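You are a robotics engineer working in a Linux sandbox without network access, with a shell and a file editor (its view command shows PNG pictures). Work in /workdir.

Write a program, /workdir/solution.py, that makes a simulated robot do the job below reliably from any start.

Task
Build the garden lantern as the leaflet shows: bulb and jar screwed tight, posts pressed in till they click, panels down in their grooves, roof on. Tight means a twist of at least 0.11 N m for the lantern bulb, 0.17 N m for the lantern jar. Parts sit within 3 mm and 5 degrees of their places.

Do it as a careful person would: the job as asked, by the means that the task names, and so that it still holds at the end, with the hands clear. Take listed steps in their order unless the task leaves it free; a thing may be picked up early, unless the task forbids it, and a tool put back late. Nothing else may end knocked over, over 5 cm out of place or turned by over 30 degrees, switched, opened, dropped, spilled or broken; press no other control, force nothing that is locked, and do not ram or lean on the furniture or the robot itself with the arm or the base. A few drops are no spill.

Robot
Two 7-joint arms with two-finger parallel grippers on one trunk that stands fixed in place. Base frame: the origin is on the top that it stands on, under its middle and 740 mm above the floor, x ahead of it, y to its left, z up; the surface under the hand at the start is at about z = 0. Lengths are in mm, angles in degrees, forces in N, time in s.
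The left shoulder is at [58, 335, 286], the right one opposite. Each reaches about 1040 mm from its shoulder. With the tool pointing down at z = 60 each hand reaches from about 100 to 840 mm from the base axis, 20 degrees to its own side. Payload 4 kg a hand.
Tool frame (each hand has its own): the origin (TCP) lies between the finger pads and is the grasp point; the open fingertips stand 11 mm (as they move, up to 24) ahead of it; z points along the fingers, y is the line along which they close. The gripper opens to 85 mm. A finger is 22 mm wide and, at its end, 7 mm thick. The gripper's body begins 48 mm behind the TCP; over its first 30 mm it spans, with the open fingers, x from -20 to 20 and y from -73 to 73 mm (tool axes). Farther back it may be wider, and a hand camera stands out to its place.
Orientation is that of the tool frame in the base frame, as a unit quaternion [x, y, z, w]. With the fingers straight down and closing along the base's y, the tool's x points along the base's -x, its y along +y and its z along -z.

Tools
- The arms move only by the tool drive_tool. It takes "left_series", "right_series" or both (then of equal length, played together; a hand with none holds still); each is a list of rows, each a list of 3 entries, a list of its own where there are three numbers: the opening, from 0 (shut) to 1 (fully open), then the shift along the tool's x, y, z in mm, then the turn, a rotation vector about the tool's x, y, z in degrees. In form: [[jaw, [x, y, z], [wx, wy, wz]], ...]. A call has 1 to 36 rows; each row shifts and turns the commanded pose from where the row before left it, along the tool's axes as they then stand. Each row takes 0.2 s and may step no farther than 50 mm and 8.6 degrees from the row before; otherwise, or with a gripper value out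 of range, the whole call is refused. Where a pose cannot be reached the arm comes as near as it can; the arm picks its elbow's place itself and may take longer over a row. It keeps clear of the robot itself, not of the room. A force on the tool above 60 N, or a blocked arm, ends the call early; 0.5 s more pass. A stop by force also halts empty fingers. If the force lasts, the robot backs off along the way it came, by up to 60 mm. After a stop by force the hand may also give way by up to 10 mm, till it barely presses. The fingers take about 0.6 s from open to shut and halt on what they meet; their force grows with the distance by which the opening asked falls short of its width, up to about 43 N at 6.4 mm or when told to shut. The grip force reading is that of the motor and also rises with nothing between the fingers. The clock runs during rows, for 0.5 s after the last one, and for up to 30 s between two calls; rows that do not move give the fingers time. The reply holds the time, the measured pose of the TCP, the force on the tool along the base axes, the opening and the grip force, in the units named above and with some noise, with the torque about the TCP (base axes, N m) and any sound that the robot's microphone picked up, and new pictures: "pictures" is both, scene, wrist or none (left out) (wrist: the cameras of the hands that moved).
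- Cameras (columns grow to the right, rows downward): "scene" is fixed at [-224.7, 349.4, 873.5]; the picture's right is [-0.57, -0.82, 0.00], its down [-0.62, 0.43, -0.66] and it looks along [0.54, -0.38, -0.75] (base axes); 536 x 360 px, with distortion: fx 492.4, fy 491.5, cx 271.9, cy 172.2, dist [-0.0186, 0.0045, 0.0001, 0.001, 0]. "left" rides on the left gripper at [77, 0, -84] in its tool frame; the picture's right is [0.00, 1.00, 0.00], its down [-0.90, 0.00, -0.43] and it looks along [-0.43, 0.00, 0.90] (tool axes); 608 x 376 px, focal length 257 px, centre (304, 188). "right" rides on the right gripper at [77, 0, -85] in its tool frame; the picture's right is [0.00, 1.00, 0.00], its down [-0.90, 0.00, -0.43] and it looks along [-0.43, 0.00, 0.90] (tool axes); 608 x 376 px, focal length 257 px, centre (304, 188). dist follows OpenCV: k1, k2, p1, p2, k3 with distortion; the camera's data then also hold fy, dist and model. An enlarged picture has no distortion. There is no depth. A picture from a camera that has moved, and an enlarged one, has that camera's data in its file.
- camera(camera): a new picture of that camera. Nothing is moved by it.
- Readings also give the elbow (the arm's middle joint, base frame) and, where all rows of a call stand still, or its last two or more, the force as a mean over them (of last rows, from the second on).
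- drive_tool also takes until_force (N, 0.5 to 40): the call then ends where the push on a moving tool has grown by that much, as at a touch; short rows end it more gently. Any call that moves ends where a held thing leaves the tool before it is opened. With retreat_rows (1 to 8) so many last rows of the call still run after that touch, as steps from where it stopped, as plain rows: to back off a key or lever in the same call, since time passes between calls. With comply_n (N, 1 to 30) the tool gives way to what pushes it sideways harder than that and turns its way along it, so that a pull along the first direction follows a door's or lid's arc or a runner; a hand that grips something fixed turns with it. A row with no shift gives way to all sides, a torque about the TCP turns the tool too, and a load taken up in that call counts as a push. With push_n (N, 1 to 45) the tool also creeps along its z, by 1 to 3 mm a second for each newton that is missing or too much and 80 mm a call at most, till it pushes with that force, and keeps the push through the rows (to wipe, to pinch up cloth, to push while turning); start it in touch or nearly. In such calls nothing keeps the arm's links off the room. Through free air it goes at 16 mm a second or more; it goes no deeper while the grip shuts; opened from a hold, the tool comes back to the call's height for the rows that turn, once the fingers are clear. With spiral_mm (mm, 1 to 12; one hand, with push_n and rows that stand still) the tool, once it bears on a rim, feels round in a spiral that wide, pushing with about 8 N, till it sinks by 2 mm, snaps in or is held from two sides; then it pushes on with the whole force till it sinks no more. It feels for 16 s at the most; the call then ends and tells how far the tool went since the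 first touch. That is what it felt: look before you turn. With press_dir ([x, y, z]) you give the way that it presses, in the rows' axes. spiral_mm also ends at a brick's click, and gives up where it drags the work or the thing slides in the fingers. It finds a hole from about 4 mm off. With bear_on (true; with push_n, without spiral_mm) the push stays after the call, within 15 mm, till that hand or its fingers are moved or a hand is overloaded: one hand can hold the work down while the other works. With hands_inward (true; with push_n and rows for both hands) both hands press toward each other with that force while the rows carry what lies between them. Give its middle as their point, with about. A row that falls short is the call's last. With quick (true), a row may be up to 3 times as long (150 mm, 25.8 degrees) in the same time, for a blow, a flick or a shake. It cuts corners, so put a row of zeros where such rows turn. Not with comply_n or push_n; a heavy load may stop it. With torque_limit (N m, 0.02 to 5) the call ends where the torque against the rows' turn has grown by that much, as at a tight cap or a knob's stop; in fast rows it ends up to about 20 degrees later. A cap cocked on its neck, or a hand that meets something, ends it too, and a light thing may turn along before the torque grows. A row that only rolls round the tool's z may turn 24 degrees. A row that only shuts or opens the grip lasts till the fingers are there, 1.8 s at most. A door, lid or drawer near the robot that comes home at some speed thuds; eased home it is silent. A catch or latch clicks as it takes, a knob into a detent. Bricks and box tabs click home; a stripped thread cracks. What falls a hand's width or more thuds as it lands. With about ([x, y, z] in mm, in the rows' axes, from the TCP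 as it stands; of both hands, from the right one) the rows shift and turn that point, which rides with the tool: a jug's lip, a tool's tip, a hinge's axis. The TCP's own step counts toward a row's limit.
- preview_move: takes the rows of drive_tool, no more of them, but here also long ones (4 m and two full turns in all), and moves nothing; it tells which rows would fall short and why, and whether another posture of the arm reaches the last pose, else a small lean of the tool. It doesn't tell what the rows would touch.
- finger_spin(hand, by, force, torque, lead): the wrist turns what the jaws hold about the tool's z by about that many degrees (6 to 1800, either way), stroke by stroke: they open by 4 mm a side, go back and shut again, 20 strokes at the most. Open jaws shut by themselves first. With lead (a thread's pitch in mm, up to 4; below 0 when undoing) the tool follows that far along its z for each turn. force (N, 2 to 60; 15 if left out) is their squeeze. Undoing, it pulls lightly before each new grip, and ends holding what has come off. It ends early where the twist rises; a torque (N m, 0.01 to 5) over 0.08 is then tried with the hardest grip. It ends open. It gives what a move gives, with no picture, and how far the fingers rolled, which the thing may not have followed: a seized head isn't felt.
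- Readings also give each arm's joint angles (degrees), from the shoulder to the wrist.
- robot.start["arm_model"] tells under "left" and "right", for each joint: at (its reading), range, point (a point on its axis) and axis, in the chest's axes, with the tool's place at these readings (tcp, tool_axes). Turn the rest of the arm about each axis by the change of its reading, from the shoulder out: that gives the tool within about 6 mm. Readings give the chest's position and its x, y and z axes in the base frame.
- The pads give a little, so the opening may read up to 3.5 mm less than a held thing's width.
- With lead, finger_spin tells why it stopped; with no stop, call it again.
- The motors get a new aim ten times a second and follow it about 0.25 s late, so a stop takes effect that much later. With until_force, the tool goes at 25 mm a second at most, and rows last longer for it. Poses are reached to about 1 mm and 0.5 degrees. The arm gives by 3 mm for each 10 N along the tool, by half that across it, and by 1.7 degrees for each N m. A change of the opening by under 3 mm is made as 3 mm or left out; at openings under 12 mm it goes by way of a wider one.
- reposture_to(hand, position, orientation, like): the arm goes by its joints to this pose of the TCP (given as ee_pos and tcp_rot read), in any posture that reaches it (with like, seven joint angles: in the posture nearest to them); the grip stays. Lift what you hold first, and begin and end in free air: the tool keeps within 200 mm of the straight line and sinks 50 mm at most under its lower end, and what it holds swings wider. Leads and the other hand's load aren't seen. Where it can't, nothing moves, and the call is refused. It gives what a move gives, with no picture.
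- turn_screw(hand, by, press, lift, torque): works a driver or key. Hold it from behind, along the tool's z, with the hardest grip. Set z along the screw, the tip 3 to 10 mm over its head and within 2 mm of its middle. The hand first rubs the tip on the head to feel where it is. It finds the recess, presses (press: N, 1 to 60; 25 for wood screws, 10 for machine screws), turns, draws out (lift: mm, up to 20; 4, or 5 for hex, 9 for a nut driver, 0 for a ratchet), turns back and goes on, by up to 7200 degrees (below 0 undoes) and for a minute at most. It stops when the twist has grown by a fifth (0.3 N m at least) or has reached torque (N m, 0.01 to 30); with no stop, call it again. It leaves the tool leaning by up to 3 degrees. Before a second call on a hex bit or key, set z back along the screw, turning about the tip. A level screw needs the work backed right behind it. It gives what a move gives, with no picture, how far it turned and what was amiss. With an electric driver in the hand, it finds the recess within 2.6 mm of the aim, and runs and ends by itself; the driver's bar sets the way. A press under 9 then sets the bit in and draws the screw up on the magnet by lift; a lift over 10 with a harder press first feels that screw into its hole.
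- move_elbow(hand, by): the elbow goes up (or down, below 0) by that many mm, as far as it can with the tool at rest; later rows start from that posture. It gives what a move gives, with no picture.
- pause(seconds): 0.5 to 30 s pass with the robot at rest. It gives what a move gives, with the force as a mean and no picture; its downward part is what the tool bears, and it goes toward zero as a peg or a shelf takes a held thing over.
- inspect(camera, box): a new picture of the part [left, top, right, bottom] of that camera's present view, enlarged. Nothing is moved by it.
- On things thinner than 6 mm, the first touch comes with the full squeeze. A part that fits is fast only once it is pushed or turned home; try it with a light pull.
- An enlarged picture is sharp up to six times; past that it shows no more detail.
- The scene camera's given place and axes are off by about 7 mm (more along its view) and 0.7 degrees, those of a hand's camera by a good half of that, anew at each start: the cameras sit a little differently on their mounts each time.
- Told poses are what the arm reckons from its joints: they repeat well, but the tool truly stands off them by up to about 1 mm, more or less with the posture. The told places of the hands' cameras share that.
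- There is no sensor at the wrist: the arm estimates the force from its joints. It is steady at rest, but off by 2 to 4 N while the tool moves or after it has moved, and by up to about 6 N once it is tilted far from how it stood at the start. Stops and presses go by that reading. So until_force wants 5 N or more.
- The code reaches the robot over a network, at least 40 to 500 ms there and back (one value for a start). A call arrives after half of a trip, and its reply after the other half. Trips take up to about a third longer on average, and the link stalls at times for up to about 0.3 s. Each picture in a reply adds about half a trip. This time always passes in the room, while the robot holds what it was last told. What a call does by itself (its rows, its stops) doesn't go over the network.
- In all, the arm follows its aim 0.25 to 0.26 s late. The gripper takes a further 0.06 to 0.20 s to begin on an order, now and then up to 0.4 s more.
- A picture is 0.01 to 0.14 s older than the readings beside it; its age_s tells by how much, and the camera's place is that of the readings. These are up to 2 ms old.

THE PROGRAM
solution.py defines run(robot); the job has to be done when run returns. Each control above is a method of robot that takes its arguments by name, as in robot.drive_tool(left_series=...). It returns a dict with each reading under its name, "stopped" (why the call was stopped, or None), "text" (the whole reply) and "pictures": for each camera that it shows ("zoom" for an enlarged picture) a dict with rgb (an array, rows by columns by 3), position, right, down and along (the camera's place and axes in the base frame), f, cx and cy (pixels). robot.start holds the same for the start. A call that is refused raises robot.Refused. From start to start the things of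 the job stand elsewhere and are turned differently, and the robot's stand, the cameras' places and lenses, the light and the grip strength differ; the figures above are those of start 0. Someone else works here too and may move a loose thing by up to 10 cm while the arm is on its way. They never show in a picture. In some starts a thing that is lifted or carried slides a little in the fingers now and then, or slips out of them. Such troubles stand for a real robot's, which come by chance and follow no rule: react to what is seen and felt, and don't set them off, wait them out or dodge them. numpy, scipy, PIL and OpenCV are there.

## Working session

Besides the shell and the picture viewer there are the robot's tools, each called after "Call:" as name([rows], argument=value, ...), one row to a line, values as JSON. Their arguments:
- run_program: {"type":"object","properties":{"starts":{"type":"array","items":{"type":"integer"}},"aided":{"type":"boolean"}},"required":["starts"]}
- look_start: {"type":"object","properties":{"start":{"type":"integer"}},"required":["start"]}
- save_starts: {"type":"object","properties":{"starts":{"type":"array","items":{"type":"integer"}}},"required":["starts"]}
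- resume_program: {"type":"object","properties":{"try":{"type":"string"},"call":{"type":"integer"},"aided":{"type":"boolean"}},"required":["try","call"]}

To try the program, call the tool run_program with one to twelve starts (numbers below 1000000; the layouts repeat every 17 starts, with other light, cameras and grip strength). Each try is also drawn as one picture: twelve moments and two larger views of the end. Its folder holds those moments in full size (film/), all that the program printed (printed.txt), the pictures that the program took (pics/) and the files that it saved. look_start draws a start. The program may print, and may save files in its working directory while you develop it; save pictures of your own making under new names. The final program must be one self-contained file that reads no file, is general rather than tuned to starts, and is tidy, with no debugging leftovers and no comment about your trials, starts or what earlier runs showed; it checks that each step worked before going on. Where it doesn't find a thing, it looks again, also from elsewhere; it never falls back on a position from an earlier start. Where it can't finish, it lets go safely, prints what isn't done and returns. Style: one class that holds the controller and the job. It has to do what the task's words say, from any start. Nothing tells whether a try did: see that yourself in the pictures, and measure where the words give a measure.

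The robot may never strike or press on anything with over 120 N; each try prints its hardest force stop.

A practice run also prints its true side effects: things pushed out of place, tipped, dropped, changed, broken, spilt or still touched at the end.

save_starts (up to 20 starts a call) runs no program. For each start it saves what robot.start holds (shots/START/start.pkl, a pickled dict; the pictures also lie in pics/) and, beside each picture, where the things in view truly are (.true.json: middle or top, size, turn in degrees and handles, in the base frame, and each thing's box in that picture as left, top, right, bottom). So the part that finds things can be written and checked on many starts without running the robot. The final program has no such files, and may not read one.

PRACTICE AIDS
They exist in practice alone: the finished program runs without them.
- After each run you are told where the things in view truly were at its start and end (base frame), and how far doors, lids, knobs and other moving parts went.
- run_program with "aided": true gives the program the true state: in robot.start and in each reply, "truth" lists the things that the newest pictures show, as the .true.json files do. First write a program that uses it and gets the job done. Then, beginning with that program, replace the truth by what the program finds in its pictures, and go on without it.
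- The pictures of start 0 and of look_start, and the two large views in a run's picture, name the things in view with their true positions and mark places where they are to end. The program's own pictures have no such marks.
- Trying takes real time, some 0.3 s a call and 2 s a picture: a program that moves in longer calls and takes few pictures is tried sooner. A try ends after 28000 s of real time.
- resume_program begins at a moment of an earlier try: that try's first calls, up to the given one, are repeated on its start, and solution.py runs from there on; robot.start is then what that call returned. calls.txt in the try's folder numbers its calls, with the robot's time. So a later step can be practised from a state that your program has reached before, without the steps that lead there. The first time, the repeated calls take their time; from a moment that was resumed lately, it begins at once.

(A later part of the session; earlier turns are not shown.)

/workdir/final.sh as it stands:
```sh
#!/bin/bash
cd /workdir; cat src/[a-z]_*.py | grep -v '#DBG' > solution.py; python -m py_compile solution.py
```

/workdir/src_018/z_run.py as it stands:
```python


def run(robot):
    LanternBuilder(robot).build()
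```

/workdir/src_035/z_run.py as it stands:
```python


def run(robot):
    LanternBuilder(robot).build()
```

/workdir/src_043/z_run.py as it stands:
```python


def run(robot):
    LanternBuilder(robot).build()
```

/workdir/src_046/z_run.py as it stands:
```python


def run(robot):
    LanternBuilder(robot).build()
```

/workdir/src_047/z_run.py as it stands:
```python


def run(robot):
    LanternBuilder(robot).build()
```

Call:
run_program(starts=[125,126,127,128,129,130,131,132,133,134,135,136])

```text
start 125: the program ran to its end; ended at 1262 s after 557 calls; force stops 0; side effects: none; picture: runs/047_start125/film.png
truly, at the start (base frame, mm): lantern plinth middle [292.0, 51.0, 40.0], turned -46.0 degrees; pierced panel middle [248.0, 375.0, 65.0], turned -88.0 degrees; pierced panel middle [308.0, 378.0, 65.0], turned -88.0 degrees; pierced panel middle [368.0, 380.0, 65.0], turned -88.0 degrees; pierced panel middle [428.0, 383.0, 65.0], turned -88.0 degrees; lantern roof middle [357.0, -303.0, 44.0], turned 68.0 degrees; lantern bulb middle [284.0, 289.0, 25.0], turned -118.0 degrees; lantern jar middle [409.0, 258.0, 35.0], turned -161.0 degrees; grooved post middle [208.0, -113.0, 77.0], turned -86.0 degrees; grooved post middle [212.0, -167.0, 77.0], turned -86.0 degrees; grooved post middle [215.0, -221.0, 77.0], turned -86.0 degrees; grooved post middle [219.0, -275.0, 77.0], turned -86.0 degrees; panel board middle [340.0, 334.0, 16.0], turned -88.0 degrees; lantern leaflet middle [603.0, 29.0, 133.0], turned -91.0 degrees; post board middle [308.0, -188.0, 14.0], turned -86.0 degrees
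truly, at the end (base frame, mm): lantern plinth middle [292.0, 51.0, 40.0], turned -46.0 degrees; pierced panel middle [261.0, 84.0, 102.0], turned -136.0 degrees; pierced panel middle [259.0, 21.0, 102.0], turned 134.0 degrees; pierced panel middle [323.0, 19.0, 102.0], turned -136.0 degrees; pierced panel middle [325.0, 83.0, 102.0], turned 134.0 degrees; lantern roof middle [292.0, 51.0, 186.0], turned 134.0 degrees; lantern bulb middle [292.0, 51.0, 91.0], turned 136.0 degrees; lantern jar middle [292.0, 51.0, 97.0], turned 104.0 degrees; grooved post middle [290.0, -12.0, 95.0], turned -46.0 degrees; grooved post middle [228.0, 53.0, 95.0], turned -136.0 degrees; grooved post middle [293.0, 115.0, 95.0], turned -137.0 degrees; panel board middle [340.0, 334.0, 16.0], turned -88.0 degrees; post board middle [308.0, -188.0, 14.0], turned -86.0 degrees
The lantern is built.

start 126: the program ran to its end; ended at 1251 s after 549 calls; force stops 0; side effects: none; picture: runs/047_start126/film.png
truly, at the start (base frame, mm): lantern plinth middle [270.0, -40.0, 40.0], turned 32.0 degrees; pierced panel middle [242.0, 248.0, 65.0], turned -92.0 degrees; pierced panel middle [302.0, 245.0, 65.0], turned -92.0 degrees; pierced panel middle [362.0, 243.0, 65.0], turned -92.0 degrees; pierced panel middle [422.0, 240.0, 65.0], turned -92.0 degrees; lantern roof middle [364.0, -378.0, 45.0], turned -25.0 degrees; lantern bulb middle [299.0, 349.0, 14.0], turned 104.0 degrees; lantern jar middle [202.0, 126.0, 35.0], turned 1.0 degrees; grooved post middle [209.0, -240.0, 77.0], turned -76.0 degrees; grooved post middle [221.0, -292.0, 77.0], turned -76.0 degrees; grooved post middle [234.0, -345.0, 77.0], turned -76.0 degrees; grooved post middle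 [246.0, -397.0, 77.0], turned -76.0 degrees; lantern leaflet middle [606.0, -40.0, 133.0], turned -89.0 degrees; panel board middle [330.0, 199.0, 16.0], turned -92.0 degrees; post board middle [320.0, -296.0, 14.0], turned -76.0 degrees
truly, at the end (base frame, mm): lantern plinth middle [270.0, -40.0, 40.0], turned 32.0 degrees; pierced panel middle [247.0, -1.0, 102.0], turned 32.0 degrees; pierced panel middle [232.0, -63.0, 102.0], turned 122.0 degrees; pierced panel middle [294.0, -77.0, 102.0], turned -148.0 degrees; pierced panel middle [309.0, -16.0, 102.0], turned 122.0 degrees; lantern roof middle [270.0, -39.0, 186.0], turned 32.0 degrees; lantern bulb middle [270.0, -40.0, 91.0], turned -51.0 degrees; lantern jar middle [270.0, -40.0, 97.0], turned -46.0 degrees; grooved post middle [256.0, -102.0, 95.0], turned -58.0 degrees; grooved post middle [208.0, -25.0, 95.0], turned -58.0 degrees; grooved post middle [285.0, 22.0, 95.0], turned 122.0 degrees; post board middle [320.0, -297.0, 14.0], turned -76.0 degrees; panel board middle [330.0, 199.0, 16.0], turned -92.0 degrees
The lantern is built.

start 127: the program ran to its end; ended at 1221 s after 568 calls; force stops 0; side effects: none; picture: runs/047_start127/film.png
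truly, at the start (base frame, mm): lantern plinth middle [283.0, 5.0, 40.0], turned 118.0 degrees; pierced panel middle [249.0, 292.0, 65.0], turned -87.0 degrees; pierced panel middle [308.0, 296.0, 65.0], turned -87.0 degrees; pierced panel middle [368.0, 299.0, 65.0], turned -87.0 degrees; pierced panel middle [428.0, 302.0, 65.0], turned -87.0 degrees; lantern roof middle [365.0, -203.0, 45.0], turned -109.0 degrees; lantern bulb middle [490.0, 122.0, 15.0], turned -51.0 degrees; lantern jar middle [375.0, 170.0, 35.0], turned -19.0 degrees; grooved post middle [219.0, -143.0, 77.0], turned -90.0 degrees; grooved post middle [219.0, -197.0, 77.0], turned -90.0 degrees; grooved post middle [219.0, -251.0, 77.0], turned -90.0 degrees; grooved post middle [219.0, -305.0, 77.0], turned -90.0 degrees; post board middle [314.0, -224.0, 14.0], turned -90.0 degrees; lantern leaflet middle [616.0, 62.0, 133.0], turned -89.0 degrees; panel board middle [341.0, 252.0, 16.0], turned -87.0 degrees
truly, at the end (base frame, mm): lantern plinth middle [283.0, 5.0, 40.0], turned 118.0 degrees; pierced panel middle [243.0, -16.0, 102.0], turned 118.0 degrees; pierced panel middle [304.0, -34.0, 102.0], turned -152.0 degrees; pierced panel middle [323.0, 27.0, 102.0], turned 118.0 degrees; lantern roof middle [283.0, 5.0, 186.0], turned -61.0 degrees; lantern bulb middle [283.0, 5.0, 91.0], turned 174.0 degrees; lantern jar middle [283.0, 5.0, 97.0], turned 95.0 degrees; grooved post middle [344.0, -13.0, 95.0], turned -62.0 degrees; grooved post middle [264.0, -56.0, 95.0], turned -152.0 degrees; grooved post middle [222.0, 23.0, 95.0], turned -152.0 degrees; panel board middle [341.0, 252.0, 16.0], turned -87.0 degrees; post board middle [314.0, -224.0, 14.0], turned -90.0 degrees
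The lantern is built.

start 128: the program ran to its end; ended at 1157 s after 564 calls; force stops 0; side effects: none; picture: runs/047_start128/film.png
truly, at the start (base frame, mm): lantern plinth middle [301.0, 24.0, 40.0], turned -13.0 degrees; pierced panel middle [200.0, 355.0, 65.0], turned -90.0 degrees; pierced panel middle [260.0, 355.0, 65.0], turned -90.0 degrees; pierced panel middle [320.0, 355.0, 65.0], turned -90.0 degrees; pierced panel middle [380.0, 355.0, 65.0], turned -90.0 degrees; lantern roof middle [300.0, -254.0, 45.0], turned -13.0 degrees; lantern bulb middle [215.0, 275.0, 24.0], turned 100.0 degrees; lantern jar middle [213.0, 129.0, 26.0], turned -96.0 degrees; grooved post middle [175.0, -141.0, 77.0], turned -87.0 degrees; grooved post middle [178.0, -195.0, 77.0], turned -87.0 degrees; grooved post middle [181.0, -249.0, 77.0], turned -87.0 degrees; grooved post middle [184.0, -303.0, 77.0], turned -87.0 degrees; lantern leaflet middle [557.0, -55.0, 133.0], turned -87.0 degrees; panel board middle [290.0, 310.0, 16.0], turned -90.0 degrees; post board middle [275.0, -217.0, 14.0], turned -87.0 degrees
truly, at the end (base frame, mm): lantern plinth middle [301.0, 24.0, 40.0], turned -13.0 degrees; pierced panel middle [291.0, -20.0, 102.0], turned -13.0 degrees; pierced panel middle [345.0, 13.0, 102.0], turned -103.0 degrees; pierced panel middle [312.0, 67.0, 102.0], turned 167.0 degrees; lantern roof middle [302.0, 24.0, 186.0], turned -13.0 degrees; lantern jar middle [301.0, 24.0, 97.0], turned -122.0 degrees; grooved post middle [335.0, -30.0, 95.0], turned -103.0 degrees; grooved post middle [247.0, -10.0, 95.0], turned -103.0 degrees; panel board middle [290.0, 310.0, 16.0], turned -90.0 degrees; post board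 middle [275.0, -217.0, 14.0], turned -87.0 degrees
The lantern is built.

start 129: the program ran to its end; ended at 1252 s after 565 calls; force stops 0; side effects: none; picture: runs/047_start129/film.png
truly, at the start (base frame, mm): lantern plinth middle [273.0, -13.0, 40.0], turned -104.0 degrees; pierced panel middle [235.0, 260.0, 65.0], turned -90.0 degrees; pierced panel middle [295.0, 259.0, 65.0], turned -90.0 degrees; pierced panel middle [355.0, 259.0, 65.0], turned -90.0 degrees; pierced panel middle [415.0, 259.0, 65.0], turned -90.0 degrees; lantern roof middle [371.0, -233.0, 45.0], turned -131.0 degrees; lantern bulb middle [205.0, 143.0, 25.0], turned 99.0 degrees; lantern jar middle [607.0, 213.0, 26.0], turned 174.0 degrees; grooved post middle [241.0, -220.0, 77.0], turned -90.0 degrees; grooved post middle [242.0, -274.0, 77.0], turned -90.0 degrees; grooved post middle [242.0, -328.0, 77.0], turned -90.0 degrees; grooved post middle [242.0, -382.0, 77.0], turned -90.0 degrees; lantern leaflet middle [603.0, -46.0, 133.0], turned -87.0 degrees; post board middle [337.0, -300.0, 14.0], turned -90.0 degrees; panel board middle [325.0, 214.0, 16.0], turned -90.0 degrees
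truly, at the end (base frame, mm): lantern plinth middle [273.0, -12.0, 40.0], turned -104.0 degrees; pierced panel middle [262.0, -55.0, 102.0], turned 167.0 degrees; pierced panel middle [316.0, -23.0, 102.0], turned -104.0 degrees; pierced panel middle [284.0, 31.0, 102.0], turned 166.0 degrees; lantern roof middle [273.0, -11.0, 186.0], turned -103.0 degrees; lantern jar middle [273.0, -12.0, 97.0], turned -54.0 degrees; grooved post middle [327.0, 21.0, 95.0], turned -103.0 degrees; grooved post middle [306.0, -66.0, 95.0], turned -104.0 degrees; grooved post middle [218.0, -45.0, 95.0], turned -104.0 degrees; post board middle [337.0, -300.0, 14.0], turned -90.0 degrees; panel board middle [325.0, 214.0, 16.0], turned -90.0 degrees
The lantern is built.

start 130: the program ran to its end; ended at 1453 s after 642 calls; force stops 0; side effects: none; picture: runs/047_start130/film.png
truly, at the start (base frame, mm): lantern plinth middle [340.0, -50.0, 40.0], turned -37.0 degrees; pierced panel middle [229.0, 259.0, 65.0], turned -90.0 degrees; pierced panel middle [289.0, 259.0, 65.0], turned -90.0 degrees; pierced panel middle [349.0, 259.0, 65.0], turned -90.0 degrees; pierced panel middle [409.0, 259.0, 65.0], turned -90.0 degrees; lantern roof middle [347.0, -396.0, 45.0], turned -170.0 degrees; lantern bulb middle [228.0, 110.0, 24.0], turned 108.0 degrees; lantern jar middle [433.0, 37.0, 26.0], turned -85.0 degrees; grooved post middle [211.0, -226.0, 77.0], turned -97.0 degrees; grooved post middle [205.0, -279.0, 77.0], turned -97.0 degrees; grooved post middle [199.0, -333.0, 77.0], turned -97.0 degrees; grooved post middle [193.0, -387.0, 77.0], turned -97.0 degrees; lantern leaflet middle [606.0, -76.0, 133.0], turned -91.0 degrees; panel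 board middle [319.0, 214.0, 16.0], turned -90.0 degrees; post board middle [297.0, -317.0, 14.0], turned -97.0 degrees
truly, at the end (base frame, mm): lantern plinth middle [340.0, -50.0, 40.0], turned -37.0 degrees; pierced panel middle [229.0, 259.0, 65.0], turned -90.0 degrees; pierced panel middle [289.0, 259.0, 65.0], turned -90.0 degrees; pierced panel middle [349.0, 259.0, 65.0], turned -90.0 degrees; pierced panel middle [409.0, 259.0, 65.0], turned -90.0 degrees; lantern roof middle [347.0, -396.0, 45.0], turned -170.0 degrees; lantern jar middle [340.0, -50.0, 97.0], turned 129.0 degrees; grooved post middle [211.0, -226.0, 77.0], turned -97.0 degrees; grooved post middle [566.0, -421.0, 8.0], turned -126.0 degrees; grooved post middle [277.0, -59.0, 95.0], turned -127.0 degrees; grooved post middle [331.0, 13.0, 95.0], turned -127.0 degrees; post board middle [297.0, -317.0, 14.0], turned -97.0 degrees; panel board middle [319.0, 214.0, 16.0], turned -90.0 degrees
At 695 s: the post does not go in.
At 734 s: the post does not go in.
At 831 s: the post does not go in.
At 870 s: the post does not go in.
At 966 s: the post does not go in.
At 1006 s: the post does not go in.
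At 1104 s: the post does not go in.
At 1143 s: the post does not go in.
At 1241 s: the post does not go in.
At 1280 s: the post does not go in.
At 1385 s: the post does not go in.
At 1424 s: the post does not go in.
Not done: post, post, panel, panel, panel, panel, roof.

start 131: the program ran to its end; ended at 1243 s after 545 calls; force stops 0; side effects: none; picture: runs/047_start131/film.png
truly, at the start (base frame, mm): lantern plinth middle [284.0, -48.0, 40.0], turned -60.0 degrees; pierced panel middle [254.0, 262.0, 65.0], turned -93.0 degrees; pierced panel middle [314.0, 258.0, 65.0], turned -93.0 degrees; pierced panel middle [374.0, 255.0, 65.0], turned -93.0 degrees; pierced panel middle [433.0, 252.0, 65.0], turned -93.0 degrees; lantern roof middle [316.0, -394.0, 45.0], turned 122.0 degrees; lantern bulb middle [100.0, 14.0, 16.0], turned -145.0 degrees; lantern jar middle [451.0, 148.0, 35.0], turned 154.0 degrees; grooved post middle [257.0, -203.0, 77.0], turned -111.0 degrees; grooved post middle [238.0, -253.0, 77.0], turned -111.0 degrees; grooved post middle [218.0, -304.0, 77.0], turned -111.0 degrees; grooved post middle [199.0, -354.0, 77.0], turned -111.0 degrees; panel board middle [341.0, 212.0, 16.0], turned -93.0 degrees; lantern leaflet middle [617.0, -37.0, 133.0], turned -89.0 degrees; post board middle [317.0, -313.0, 14.0], turned -111.0 degrees
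truly, at the end (base frame, mm): lantern plinth middle [283.0, -48.0, 40.0], turned -60.0 degrees; pierced panel middle [261.0, -10.0, 102.0], turned 30.0 degrees; pierced panel middle [244.0, -71.0, 102.0], turned 120.0 degrees; pierced panel middle [306.0, -87.0, 102.0], turned -150.0 degrees; pierced panel middle [322.0, -26.0, 102.0], turned 120.0 degrees; lantern roof middle [284.0, -49.0, 186.0], turned -150.0 degrees; lantern jar middle [283.0, -48.0, 97.0], turned -90.0 degrees; grooved post middle [267.0, -110.0, 95.0], turned -60.0 degrees; grooved post middle [222.0, -32.0, 95.0], turned -60.0 degrees; grooved post middle [300.0, 13.0, 95.0], turned -150.0 degrees; post board middle [317.0, -313.0, 14.0], turned -111.0 degrees; panel board middle [341.0, 212.0, 16.0], turned -93.0 degrees
The lantern is built.

start 132: the program ran to its end; ended at 1158 s after 525 calls; force stops 0; side effects: none; picture: runs/047_start132/film.png
truly, at the start (base frame, mm): lantern plinth middle [374.0, -49.0, 40.0], turned 22.0 degrees; pierced panel middle [236.0, 242.0, 65.0], turned -88.0 degrees; pierced panel middle [296.0, 245.0, 65.0], turned -88.0 degrees; pierced panel middle [355.0, 247.0, 65.0], turned -88.0 degrees; pierced panel middle [415.0, 249.0, 65.0], turned -88.0 degrees; lantern roof middle [342.0, -320.0, 45.0], turned 51.0 degrees; lantern bulb middle [429.0, 160.0, 25.0], turned -91.0 degrees; lantern jar middle [310.0, 152.0, 35.0], turned 54.0 degrees; grooved post middle [226.0, -240.0, 77.0], turned -100.0 degrees; grooved post middle [217.0, -293.0, 77.0], turned -100.0 degrees; grooved post middle [208.0, -346.0, 77.0], turned -100.0 degrees; grooved post middle [199.0, -400.0, 77.0], turned -100.0 degrees; lantern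 leaflet middle [605.0, 3.0, 133.0], turned -92.0 degrees; panel board middle [327.0, 201.0, 16.0], turned -88.0 degrees; post board middle [306.0, -336.0, 14.0], turned -100.0 degrees
truly, at the end (base frame, mm): lantern plinth middle [374.0, -49.0, 40.0], turned 22.0 degrees; pierced panel middle [358.0, -7.0, 102.0], turned 22.0 degrees; pierced panel middle [332.0, -65.0, 102.0], turned 112.0 degrees; pierced panel middle [391.0, -90.0, 102.0], turned -158.0 degrees; pierced panel middle [416.0, -32.0, 102.0], turned -69.0 degrees; lantern roof middle [374.0, -49.0, 186.0], turned 112.0 degrees; lantern bulb middle [374.0, -49.0, 91.0], turned -28.0 degrees; lantern jar middle [374.0, -49.0, 97.0], turned -25.0 degrees; grooved post middle [432.0, -74.0, 95.0], turned -68.0 degrees; grooved post middle [349.0, -107.0, 95.0], turned -68.0 degrees; grooved post middle [315.0, -23.0, 95.0], turned -69.0 degrees; grooved post middle [399.0, 10.0, 95.0], turned 112.0 degrees; post board middle [306.0, -336.0, 14.0], turned -100.0 degrees; panel board middle [328.0, 201.0, 16.0], turned -88.0 degrees
The lantern is built.

start 133: the program ran to its end; ended at 1395 s after 553 calls; force stops 0; side effects: none; picture: runs/047_start133/film.png
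truly, at the start (base frame, mm): lantern plinth middle [315.0, -82.0, 40.0], turned -93.0 degrees; pierced panel middle [177.0, 190.0, 65.0], turned -85.0 degrees; pierced panel middle [236.0, 195.0, 65.0], turned -85.0 degrees; pierced panel middle [296.0, 201.0, 65.0], turned -85.0 degrees; pierced panel middle [356.0, 206.0, 65.0], turned -85.0 degrees; lantern roof middle [340.0, -264.0, 45.0], turned -85.0 degrees; lantern bulb middle [394.0, 67.0, 24.0], turned 146.0 degrees; lantern jar middle [201.0, 41.0, 35.0], turned 75.0 degrees; grooved post middle [185.0, -254.0, 77.0], turned -96.0 degrees; grooved post middle [179.0, -308.0, 77.0], turned -96.0 degrees; grooved post middle [173.0, -361.0, 77.0], turned -96.0 degrees; grooved post middle [167.0, -415.0, 77.0], turned -96.0 degrees; lantern leaflet middle [563.0, -57.0, 133.0], turned -90.0 degrees; panel board middle [270.0, 153.0, 16.0], turned -85.0 degrees; post board middle [270.0, -345.0, 14.0], turned -96.0 degrees
truly, at the end (base frame, mm): lantern plinth middle [315.0, -82.0, 40.0], turned -94.0 degrees; pierced panel middle [270.0, -79.0, 102.0], turned -94.0 degrees; pierced panel middle [312.0, -127.0, 102.0], turned 176.0 degrees; pierced panel middle [360.0, -86.0, 102.0], turned -93.0 degrees; pierced panel middle [318.0, -37.0, 102.0], turned 176.0 degrees; lantern roof middle [315.0, -82.0, 186.0], turned -4.0 degrees; lantern bulb middle [315.0, -82.0, 91.0], turned -105.0 degrees; lantern jar middle [315.0, -82.0, 97.0], turned -94.0 degrees; grooved post middle [363.0, -40.0, 95.0], turned -94.0 degrees; grooved post middle [357.0, -130.0, 95.0], turned -94.0 degrees; grooved post middle [267.0, -125.0, 95.0], turned -94.0 degrees; grooved post middle [273.0, -35.0, 95.0],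 turned -93.0 degrees; post board middle [270.0, -345.0, 14.0], turned -96.0 degrees
The lantern is built.

start 134: the program ran to its end; ended at 1998 s after 981 calls; force stops 0; side effects: none; picture: runs/047_start134/film.png
truly, at the start (base frame, mm): lantern plinth middle [299.0, 4.0, 40.0], turned -166.0 degrees; pierced panel middle [195.0, 282.0, 65.0], turned -90.0 degrees; pierced panel middle [255.0, 282.0, 65.0], turned -90.0 degrees; pierced panel middle [315.0, 282.0, 65.0], turned -90.0 degrees; pierced panel middle [375.0, 281.0, 65.0], turned -90.0 degrees; lantern roof middle [329.0, -196.0, 45.0], turned 142.0 degrees; lantern bulb middle [78.0, 99.0, 16.0], turned 48.0 degrees; lantern jar middle [304.0, 101.0, 27.0], turned -14.0 degrees; grooved post middle [197.0, -151.0, 77.0], turned -94.0 degrees; grooved post middle [194.0, -205.0, 77.0], turned -94.0 degrees; grooved post middle [190.0, -258.0, 77.0], turned -94.0 degrees; grooved post middle [186.0, -312.0, 77.0], turned -94.0 degrees; lantern leaflet middle [563.0, 66.0, 133.0], turned -89.0 degrees; panel board middle [284.0, 237.0, 16.0], turned -90.0 degrees; post board middle [286.0, -238.0, 14.0], turned -94.0 degrees
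truly, at the end (base frame, mm): lantern plinth middle [299.0, 4.0, 40.0], turned -165.0 degrees; pierced panel middle [255.0, -6.0, 102.0], turned 105.0 degrees; pierced panel middle [310.0, -39.0, 102.0], turned -165.0 degrees; pierced panel middle [342.0, 16.0, 102.0], turned 104.0 degrees; lantern roof middle [299.0, 5.0, 186.0], turned -166.0 degrees; lantern jar middle [299.0, 4.0, 97.0], turned 40.0 degrees; grooved post middle [266.0, -50.0, 95.0], turned -76.0 degrees; grooved post middle [244.0, 37.0, 95.0], turned 105.0 degrees; panel board middle [284.0, 237.0, 16.0], turned -90.0 degrees; post board middle [286.0, -238.0, 14.0], turned -94.0 degrees
At 376 s: the jar had to be slid clear.
At 783 s: the post has left the right hand.
At 865 s: the left hand finds no way to where it should go.
At 1015 s: the left hand finds no way to where it should go.
At 1097 s: the right hand finds no way to where it should go.
At 1189 s: the left hand finds no way to where it should go.
At 1259 s: the right hand finds no way to where it should go.
At 1338 s: the post has left the right hand.
At 1419 s: the left hand finds no way to where it should go.
The lantern is built.

start 135: the program ran to its end; ended at 1405 s after 607 calls; force stops 0; side effects: none; picture: runs/047_start135/film.png
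truly, at the start (base frame, mm): lantern plinth middle [288.0, -102.0, 40.0], turned -90.0 degrees; pierced panel middle [251.0, 181.0, 65.0], turned -98.0 degrees; pierced panel middle [311.0, 172.0, 65.0], turned -98.0 degrees; pierced panel middle [370.0, 163.0, 65.0], turned -98.0 degrees; pierced panel middle [430.0, 154.0, 65.0], turned -98.0 degrees; lantern roof middle [377.0, -346.0, 45.0], turned 0.0 degrees; lantern bulb middle [550.0, 239.0, 16.0], turned -165.0 degrees; lantern jar middle [421.0, 6.0, 35.0], turned 84.0 degrees; grooved post middle [233.0, -327.0, 77.0], turned -98.0 degrees; grooved post middle [226.0, -381.0, 77.0], turned -98.0 degrees; grooved post middle [218.0, -434.0, 77.0], turned -98.0 degrees; grooved post middle [211.0, -488.0, 77.0], turned -98.0 degrees; panel board middle [334.0, 123.0, 16.0], turned -98.0 degrees; lantern leaflet middle [607.0, -136.0, 133.0], turned -92.0 degrees; post board middle [316.0, -421.0, 14.0], turned -98.0 degrees
truly, at the end (base frame, mm): lantern plinth middle [288.0, -103.0, 40.0], turned -90.0 degrees; pierced panel middle [243.0, -102.0, 102.0], turned -90.0 degrees; pierced panel middle [288.0, -147.0, 102.0], turned 180.0 degrees; pierced panel middle [332.0, -103.0, 102.0], turned 90.0 degrees; lantern roof middle [287.0, -103.0, 186.0], turned 90.0 degrees; lantern bulb middle [288.0, -103.0, 91.0], turned 68.0 degrees; lantern jar middle [288.0, -103.0, 97.0], turned -105.0 degrees; grooved post middle [333.0, -148.0, 95.0], turned -90.0 degrees; grooved post middle [243.0, -147.0, 95.0], turned -91.0 degrees; grooved post middle [243.0, -57.0, 95.0], turned 90.0 degrees; grooved post middle [333.0, -58.0, 95.0], turned -90.0 degrees; post board middle [316.0, -421.0, 14.0],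 turned -98.0 degrees
At 198 s: the bulb is not where it was.
The lantern is built.

start 136: the program ran to its end; ended at 1207 s after 534 calls; force stops 0; side effects: none; picture: runs/047_start136/film.png
truly, at the start (base frame, mm): lantern plinth middle [330.0, -36.0, 40.0], turned 95.0 degrees; pierced panel middle [241.0, 244.0, 65.0], turned -95.0 degrees; pierced panel middle [301.0, 239.0, 65.0], turned -95.0 degrees; pierced panel middle [361.0, 234.0, 65.0], turned -95.0 degrees; pierced panel middle [420.0, 229.0, 65.0], turned -95.0 degrees; lantern roof middle [423.0, -386.0, 44.0], turned -106.0 degrees; lantern bulb middle [191.0, 93.0, 25.0], turned -166.0 degrees; lantern jar middle [336.0, 131.0, 35.0], turned 51.0 degrees; grooved post middle [218.0, -244.0, 77.0], turned -88.0 degrees; grooved post middle [220.0, -298.0, 77.0], turned -88.0 degrees; grooved post middle [222.0, -352.0, 77.0], turned -88.0 degrees; grooved post middle [224.0, -406.0, 77.0], turned -88.0 degrees; lantern leaflet middle [601.0, -68.0, 133.0], turned -91.0 degrees; post board middle [316.0, -322.0, 14.0], turned -88.0 degrees; panel board middle [327.0, 192.0, 16.0], turned -95.0 degrees
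truly, at the end (base frame, mm): lantern plinth middle [329.0, -36.0, 40.0], turned 95.0 degrees; pierced panel middle [326.0, 9.0, 102.0], turned 5.0 degrees; pierced panel middle [285.0, -39.0, 102.0], turned 95.0 degrees; pierced panel middle [334.0, -80.0, 102.0], turned -175.0 degrees; pierced panel middle [375.0, -32.0, 102.0], turned -85.0 degrees; lantern roof middle [330.0, -36.0, 186.0], turned -85.0 degrees; lantern bulb middle [329.0, -36.0, 91.0], turned -126.0 degrees; lantern jar middle [329.0, -36.0, 97.0], turned -73.0 degrees; grooved post middle [378.0, -77.0, 95.0], turned -85.0 degrees; grooved post middle [289.0, -85.0, 95.0], turned -85.0 degrees; grooved post middle [281.0, 5.0, 95.0], turned -84.0 degrees; post board middle [316.0, -322.0, 14.0], turned -88.0 degrees; panel board middle [327.0, 192.0, 16.0], turned -95.0 degrees
The lantern is built.
```

```bash
cd /workdir && awk '$2>600 && $2<740' runs/047_start130/calls.txt | tr '\n' ';' | cut -c1-3000; ls runs/047_start130/pics/*.png | wc -l
```

```text
247 600.1 s reposture_to;248 601.2 s drive_tool;249 603.4 s drive_tool;250 603.5 s inspect;251 603.5 s inspect;252 603.7 s inspect;253 603.8 s inspect;254 606.9 s drive_tool;255 609.3 s drive_tool;256 610.4 s drive_tool;257 611.6 s drive_tool;258 614.8 s drive_tool;259 616.0 s drive_tool;260 618.3 s drive_tool;261 618.5 s inspect;262 618.6 s inspect;263 620.8 s drive_tool;264 622.0 s drive_tool;265 626.8 s drive_tool;266 630.0 s drive_tool;267 632.0 s drive_tool;268 632.1 s inspect;269 634.9 s drive_tool;270 634.9 s inspect;271 639.1 s drive_tool;272 639.2 s inspect;273 643.4 s drive_tool;274 643.5 s inspect;275 645.0 s drive_tool;276 646.3 s drive_tool;277 647.5 s drive_tool;278 650.8 s drive_tool;279 652.2 s drive_tool;280 656.0 s drive_tool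;281 656.0 s inspect;282 658.2 s reposture_to;283 660.7 s reposture_to;284 661.9 s drive_tool;285 664.0 s drive_tool;286 664.1 s inspect;287 664.2 s inspect;288 664.4 s inspect;289 664.5 s inspect;290 667.7 s drive_tool;291 670.1 s drive_tool;292 671.2 s drive_tool;293 672.4 s drive_tool;294 674.3 s drive_tool;295 691.5 s drive_tool;296 692.7 s drive_tool;297 694.8 s drive_tool;298 696.0 s drive_tool;299 698.0 s drive_tool;300 698.0 s inspect;301 701.1 s drive_tool;302 703.2 s drive_tool;303 703.3 s inspect;304 703.4 s inspect;305 703.6 s inspect;306 703.7 s inspect;307 706.9 s drive_tool;308 709.3 s drive_tool;309 710.5 s drive_tool;310 711.6 s drive_tool;311 713.5 s drive_tool;312 730.7 s drive_tool;313 732.0 s drive_tool;314 734.1 s drive_tool;315 735.3 s drive_tool;316 737.3 s drive_tool;
168
```

View /workdir/runs/047_start130/film.png

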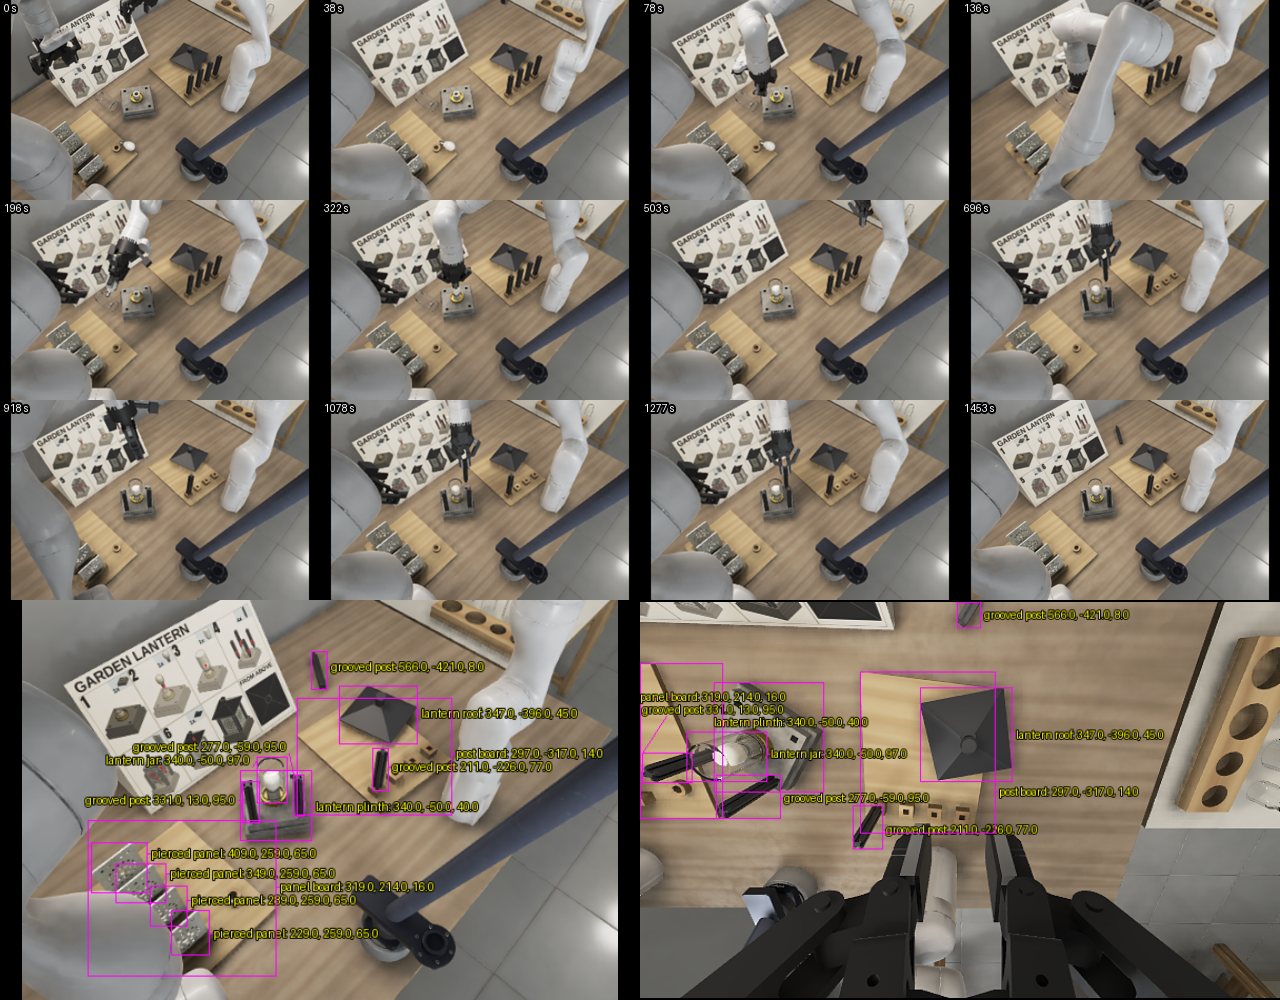

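```bash
cd /workdir && ls runs/047_start130/pics | grep png | awk -F_ '$1>265 && $1<310' | tr '\n' ' ' && python - <<'EOF'
import cv2,numpy as np
ims=[]
for n in (272,274,286,287,288,289):
    im=cv2.imread(f'runs/047_start130/pics/{n:03d}_zoom.png'); cv2.putText(im,str(n),(4,14),0,.5,(0,255,255)); ims.append(cv2.resize(im,(608,376)))
cv2.imwrite('v/a.png',np.vstack([np.hstack(ims[i:i+2]) for i in (0,2,4)]))
EOF
```

```text
271_zoom.png 273_zoom.png 275_zoom.png 277_zoom.png 285_zoom.png 291_zoom.png 292_zoom.png 293_zoom.png 294_zoom.png 302_zoom.png 303_zoom.png [ WARN:0@0.008] global loadsave.cpp:275 findDecoder imread_('runs/047_start130/pics/272_zoom.png'): can't open/read file: check file path/integrity
Traceback (most recent call last):
  File "<stdin>", line 4, in <module>
cv2.error: OpenCV(4.12.0) /io/opencv/modules/imgproc/src/resize.cpp:4208: error: (-215:Assertion failed) !ssize.empty() in function 'resize'
```

View /workdir/v/a.png

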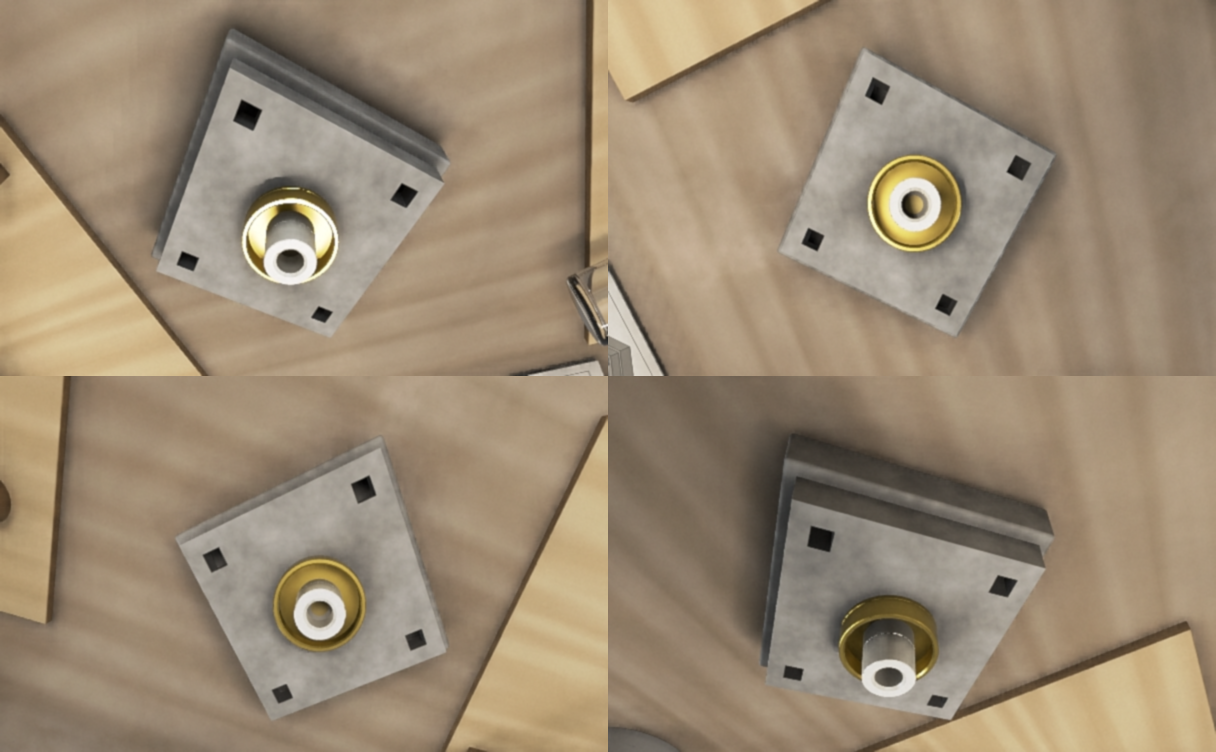

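```bash
cd /workdir && python - <<'EOF'
import cv2,numpy as np
ims=[]
for n in (275,277,291,292,293,294):
    im=cv2.imread(f'runs/047_start130/pics/{n:03d}_zoom.png'); cv2.putText(im,str(n),(4,14),0,.5,(0,255,255)); ims.append(cv2.resize(im,(608,376)))
cv2.imwrite('v/a.png',np.vstack([np.hstack(ims[i:i+2]) for i in (0,2,4)]))
EOF
```

```text
(no output)
```

View /workdir/v/a.png

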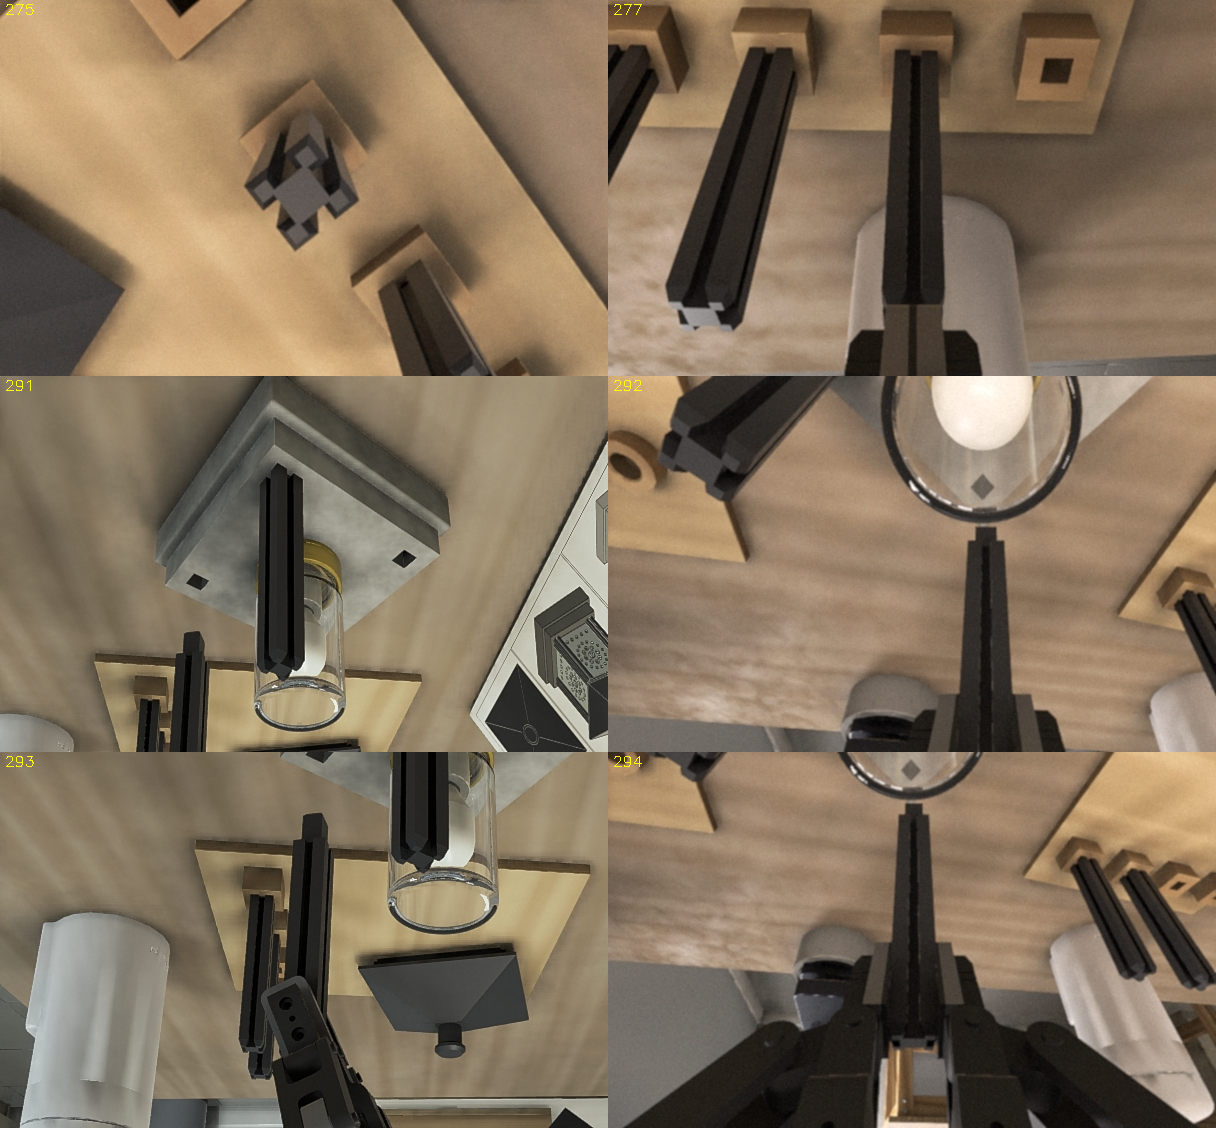

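```bash
cd /workdir && ./build.sh dbg.py src/z_run.py && ls runs/047_start130/pics | grep png | awk -F_ '$1>303 && $1<375' | tr '\n' ' '
```

```text
310_zoom.png 312_zoom.png 314_zoom.png 316_zoom.png 323_zoom.png 329_zoom.png 330_zoom.png 331_zoom.png 332_zoom.png 344_zoom.png 347_zoom.png 348_zoom.png 349_zoom.png 350_zoom.png 369_zoom.png 371_zoom.png 373_zoom.png 
```

Call:
run_program(starts=[130], aided=true)

```text
start 130: the program ran to its end; ended at 1262 s after 621 calls; force stops 0; side effects: none; picture: runs/048_start130/film.png
truly, at the start (base frame, mm): lantern plinth middle [340.0, -50.0, 40.0], turned -37.0 degrees; pierced panel middle [229.0, 259.0, 65.0], turned -90.0 degrees; pierced panel middle [289.0, 259.0, 65.0], turned -90.0 degrees; pierced panel middle [349.0, 259.0, 65.0], turned -90.0 degrees; pierced panel middle [409.0, 259.0, 65.0], turned -90.0 degrees; lantern roof middle [347.0, -396.0, 45.0], turned -170.0 degrees; lantern bulb middle [228.0, 110.0, 24.0], turned 108.0 degrees; lantern jar middle [433.0, 37.0, 26.0], turned -85.0 degrees; grooved post middle [211.0, -226.0, 77.0], turned -97.0 degrees; grooved post middle [205.0, -279.0, 77.0], turned -97.0 degrees; grooved post middle [199.0, -333.0, 77.0], turned -97.0 degrees; grooved post middle [193.0, -387.0, 77.0], turned -97.0 degrees; lantern leaflet middle [606.0, -76.0, 133.0], turned -91.0 degrees; panel board middle [319.0, 214.0, 16.0], turned -90.0 degrees; post board middle [297.0, -317.0, 14.0], turned -97.0 degrees
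truly, at the end (base frame, mm): lantern plinth middle [340.0, -50.0, 40.0], turned -37.0 degrees; pierced panel middle [303.0, -23.0, 102.0], turned 53.0 degrees; pierced panel middle [313.0, -86.0, 102.0], turned 143.0 degrees; pierced panel middle [376.0, -77.0, 102.0], turned -127.0 degrees; pierced panel middle [367.0, -14.0, 102.0], turned 143.0 degrees; lantern roof middle [340.0, -50.0, 186.0], turned -126.0 degrees; lantern jar middle [340.0, -50.0, 97.0], turned -48.0 degrees; grooved post middle [403.0, -41.0, 95.0], turned -127.0 degrees; grooved post middle [277.0, -59.0, 95.0], turned -127.0 degrees; grooved post middle [331.0, 13.0, 95.0], turned -127.0 degrees; post board middle [296.0, -317.0, 14.0], turned -96.0 degrees; panel board middle [319.0, 214.0, 16.0], turned -90.0 degrees
```

```bash
cd /workdir && ./final.sh && cmp solution.py final_047.py && grep -n -E "^calib|^plinth" runs/048_start130/log.txt; awk '/DONE jar/{f=1} f&&/DONE post/{n++} f&&n<4' runs/048_start130/log.txt | cut -c1-170; python - <<'EOF'
import cv2,numpy as np
ims=[]
for n in (329,330,331,332,349,350):
    im=cv2.imread(f'runs/047_start130/pics/{n:03d}_zoom.png'); cv2.putText(im,str(n),(4,14),0,.5,(0,255,255)); ims.append(cv2.resize(im,(608,376)))
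cv2.imwrite('v/a.png',np.vstack([np.hstack(ims[i:i+2]) for i in (0,2,4)]))
EOF
cat runs/047_start130/pics/331_zoom.json
```

```text
3:calib right [ 1.17  3.18  2.8  -0.3  -0.07  0.04] 0.134 0.18
6:calib right [ 1.18  2.78  3.22 -0.32 -0.07  0.02] 0.134 0.24
8:calib left [-1.45 -0.47  6.66 -0.1   0.14  0.1 ] 0.094 0.14
11:calib left [-1.47 -0.72  6.92 -0.11  0.14  0.11] 0.094 0.2
12:plinth [339.  -50.3  -0.5] z[ 0.1  0.  57.3] x52.9 [339.9 -50.2  -0.3] z[ 0.  -0.1 57.3] x53.4
DONE jar 597.3
locate plinth [339.8 -50.2  -0. ] z[ 0.   0.  57.3] x53.4 0.96 0.0 squint [ 0.3 -0.3  0.4] v 59
measure post [ 192.7 -386.1   75.2] z[ 0.3  0.  57.3] x-5.8 [0.84 0.8 ] 0.81 moved [2.1 1.2] v 60
measure post [ 191.9 -386.3   75.2] z[ 0.3 -0.1 57.3] x-7.7 [0.94] 0.94 moved [0.8 1.9] v 62
pick right cost 192 short 0.2 width 16.0 [ -8.2  16.7   8.3 134.8   2.7  52.9   8.5] 619.5
locate plinth [339.8 -50.3  -0. ] z[ 0.   0.  57.3] x53.4 0.96 0.0 squint [ 0.3 -0.3  0.4] v 63
locate plinth [339.4 -50.7  -0. ] z[ 0.   0.  57.3] x52.9 0.92 0.91 squint [-0.1 -0.6  0.5] v 64
held post change [1.1 0.3 3. ] [ 0.2  0.3 -0.6] [0.84, 0] v 66
   TRUE off [ 1.3  0.7 20.5] tilt 0 plinth off [array([0.6, 0.7])]
lowered [-0.7 -0.1  2.7] 647.4
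locate plinth [338.9 -50.8  -0. ] z[ 0.   0.  57.3] x53.1 0.89 0.84 squint [-0.6 -0.7  0.5] v 68
seat post [ 0.1  0.2 -0.9] z[ 0.2  0.1 57.3] x0.2 0.86
  !drive_tool t 662.5 p [330.9  13.4 185.2] F [-8.7 -9.7 46. ] T [-0.06, -0.15, -0.02] w 0.0 j7 -102.6 | heard: snap
pressed it 0.0 [-8.7 -9.7 46. ] clicks 1 662.5
DONE post 664.5
locate plinth [338.9 -50.8   0. ] z[ 0.   0.  57.3] x53.3 0.94 0.0 squint [-0.6 -0.7  0.5] v 70
measure post [ 198.4 -332.6   76.7] z[-0.1  0.  57.3] x-6.0 [0.95 0.84] 0.89 moved [1.  0.4] v 71
measure post [ 197.8 -332.6   76.6] z[-0.1 -0.  57.3] x-8.3 [0.95] 0.95 moved [0.6 2.3] v 73
pick right cost 192 short 0.6 width 16.0 [-18.8  16.9 -17.8 135.    3.4  52.8  -8. ] 688.8
locate plinth [338.9 -50.8   0. ] z[ 0.   0.  57.3] x53.3 0.94 0.0 squint [-0.6 -0.7  0.5] v 74
locate plinth [338.9 -50.8   0. ] z[ 0.   0.  57.3] x53.3 0.91 0.71 squint [-0.6 -0.7  0.5] v 75
held post change [0.6 0.3 2.3] [ 0.1 -0.2 -0.3] [0.9, 0] v 77
   TRUE off [ 1.   1.  20.5] tilt 0 plinth off [array([1.1, 0.8])]
lowered [-0.4  0.5  3.1] 713.7
locate plinth [339.5 -50.8  -0. ] z[ 0.   0.  57.3] x53.0 0.91 0.83 squint [-0.2 -0.5  0.6] v 79
seat post [ 0.2 -0.3 -1.2] z[ 0.1  0.  57.3] x0.6 0.89
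pressed it 0.9 [-3.9 -6.1 43.9] clicks 0 729.0
  !drive_tool t 731.0 p [277.3 -58.3 236.2] F [-1.2 -1.2  0.5] T [0.33, -0.11, -0.07] w 0.0 j7 -91.2 | heard: snap
DONE post 731.0
locate plinth [339.4 -50.8  -0. ] z[ 0.   0.  57.3] x53.3 0.92 0.0 squint [-0.2 -0.5  0.7] v 81
measure post [ 204.7 -279.1   74.7] z[ 0.1 -0.1 57.3] x-6.0 [0.94 0.81] 0.86 moved [2.6 2.3] v 82
measure post [ 204.  -279.2   74.7] z[ 0.  -0.  57.3] x-6.2 [0.96] 0.96 moved [0.6 0.2] v 84
pick right cost 192 short 0.4 width 16.0 [-11.2  18.8 -22.5 133.4  -0.5  52.2 -17.5] 752.5
locate plinth [339.4 -50.9  -0. ] z[ 0.   0.  57.3] x53.3 0.92 0.0 squint [-0.2 -0.5  0.7] v 85
locate plinth [340.1 -50.6  -0. ] z[ 0.   0.  57.3] x52.8 0.89 0.84 squint [ 0.5 -0.3  0.7] v 86
held post change [0.9 0.4 1.1] [ 0.2 -0.5 -0.3] [0.93, 0] v 88
   TRUE off [ 2.3 -0.3 22.5] tilt 1 plinth off [array([-0.1,  0.6])]
lowered [-0.2  0.3 16.7] 774.5
  !drive_tool t 782.5 p [ 348.3 -111.6  150.5] F [ 0.6 -0.9  3. ] T [0.01, -0.03, 0.1] w 16.0 j7 -50.2 | the right tool went since the first touch: [-3.2, 3.2, -16.7] / s
lowered [-3.   3.6  0.2] 783.8
locate plinth [339.5 -50.3  -0. ] z[ 0.   0.  57.3] x52.9 0.87 0.82 squint [-0.   0.1  0.7] v 90
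seat post [-0.  -0.1 -0.9] z[ 0.1 -0.2 57.3] x-0.1 0.87
  !drive_tool t 799.1 p [ 348.9 -113.1  185. ] F [-6.2 -6.8 45. ] T [-0.15, 0.32, 0.21] w 0.0 j7 -78.2 | heard: snap
pressed it -0.2 [-6.2 -6.8 45. ] clicks 1 799.1
DONE post 801.0
locate plinth [339.5 -50.2  -0. ] z[ 0.   0.  57.3] x53.3 0.89 0.0 squint [-0.   0.1  0.8] v 92
measure post [ 210.3 -224.1   76.7] z[ 0.7 -0.7 57.3] x-7.7 [0.92 0.78] 0.74 moved [0.5 1.3] v 93
measure post [ 210.1 -225.7   76.6] z[ 0.7 -0.2 57.3] x-7.3 [0.96] 0.94 moved [1.6 0.7] v 95
pick right cost 96 short 0.5 width 16.0 [  4.1  10.9 -20.8 137.4  -4.9  43.3 -28.5] 819.1
locate plinth [339.5 -50.2  -0. ] z[ 0.   0.  57.3] x53.3 0.89 0.0 squint [-0.   0.1  0.8] v 96
locate plinth [339.4 -50.3  -0. ] z[ 0.   0.  57.3] x52.9 0.85 0.86 squint [-0.2  0.1  0.8] v 97
held post change [-0.4  0.2  1.1] [0.  0.7 0.3] [0.89, 0] v 99
   TRUE off [ 0.6  0.5 21.5] tilt 0 plinth off [array([0.6, 0.3])]
lowered [-0.2  0.5  1.9] 844.8
locate plinth [339.6 -50.2   0. ] z[ 0.   0.  57.3] x52.8 0.86 0.84 squint [-0.1  0.   0.6] v 101
seat post [ 0.3  0.3 -1.5] z[-0.  -0.  57.3] x-0.3 0.89
  !drive_tool t 859.8 p [402.8 -40.5 185. ] F [-7.9 -9.  45.8] T [-0.01, 0.04, -0.02] w 0.0 j7 -92.9 | heard: snap
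pressed it -0.2 [-7.9 -9.  45.8] clicks 1 859.8
{"position": [338.5, 279.4, 345.7], "right": [1.0, 0.0046, 0.004], "down": [-0.0023, -0.3294, 0.9442], "along": [0.0057, -0.9442, -0.3294], "f": 894.4, "cx": 288.4, "cy": 299.2, "age_s": 0.021}
```

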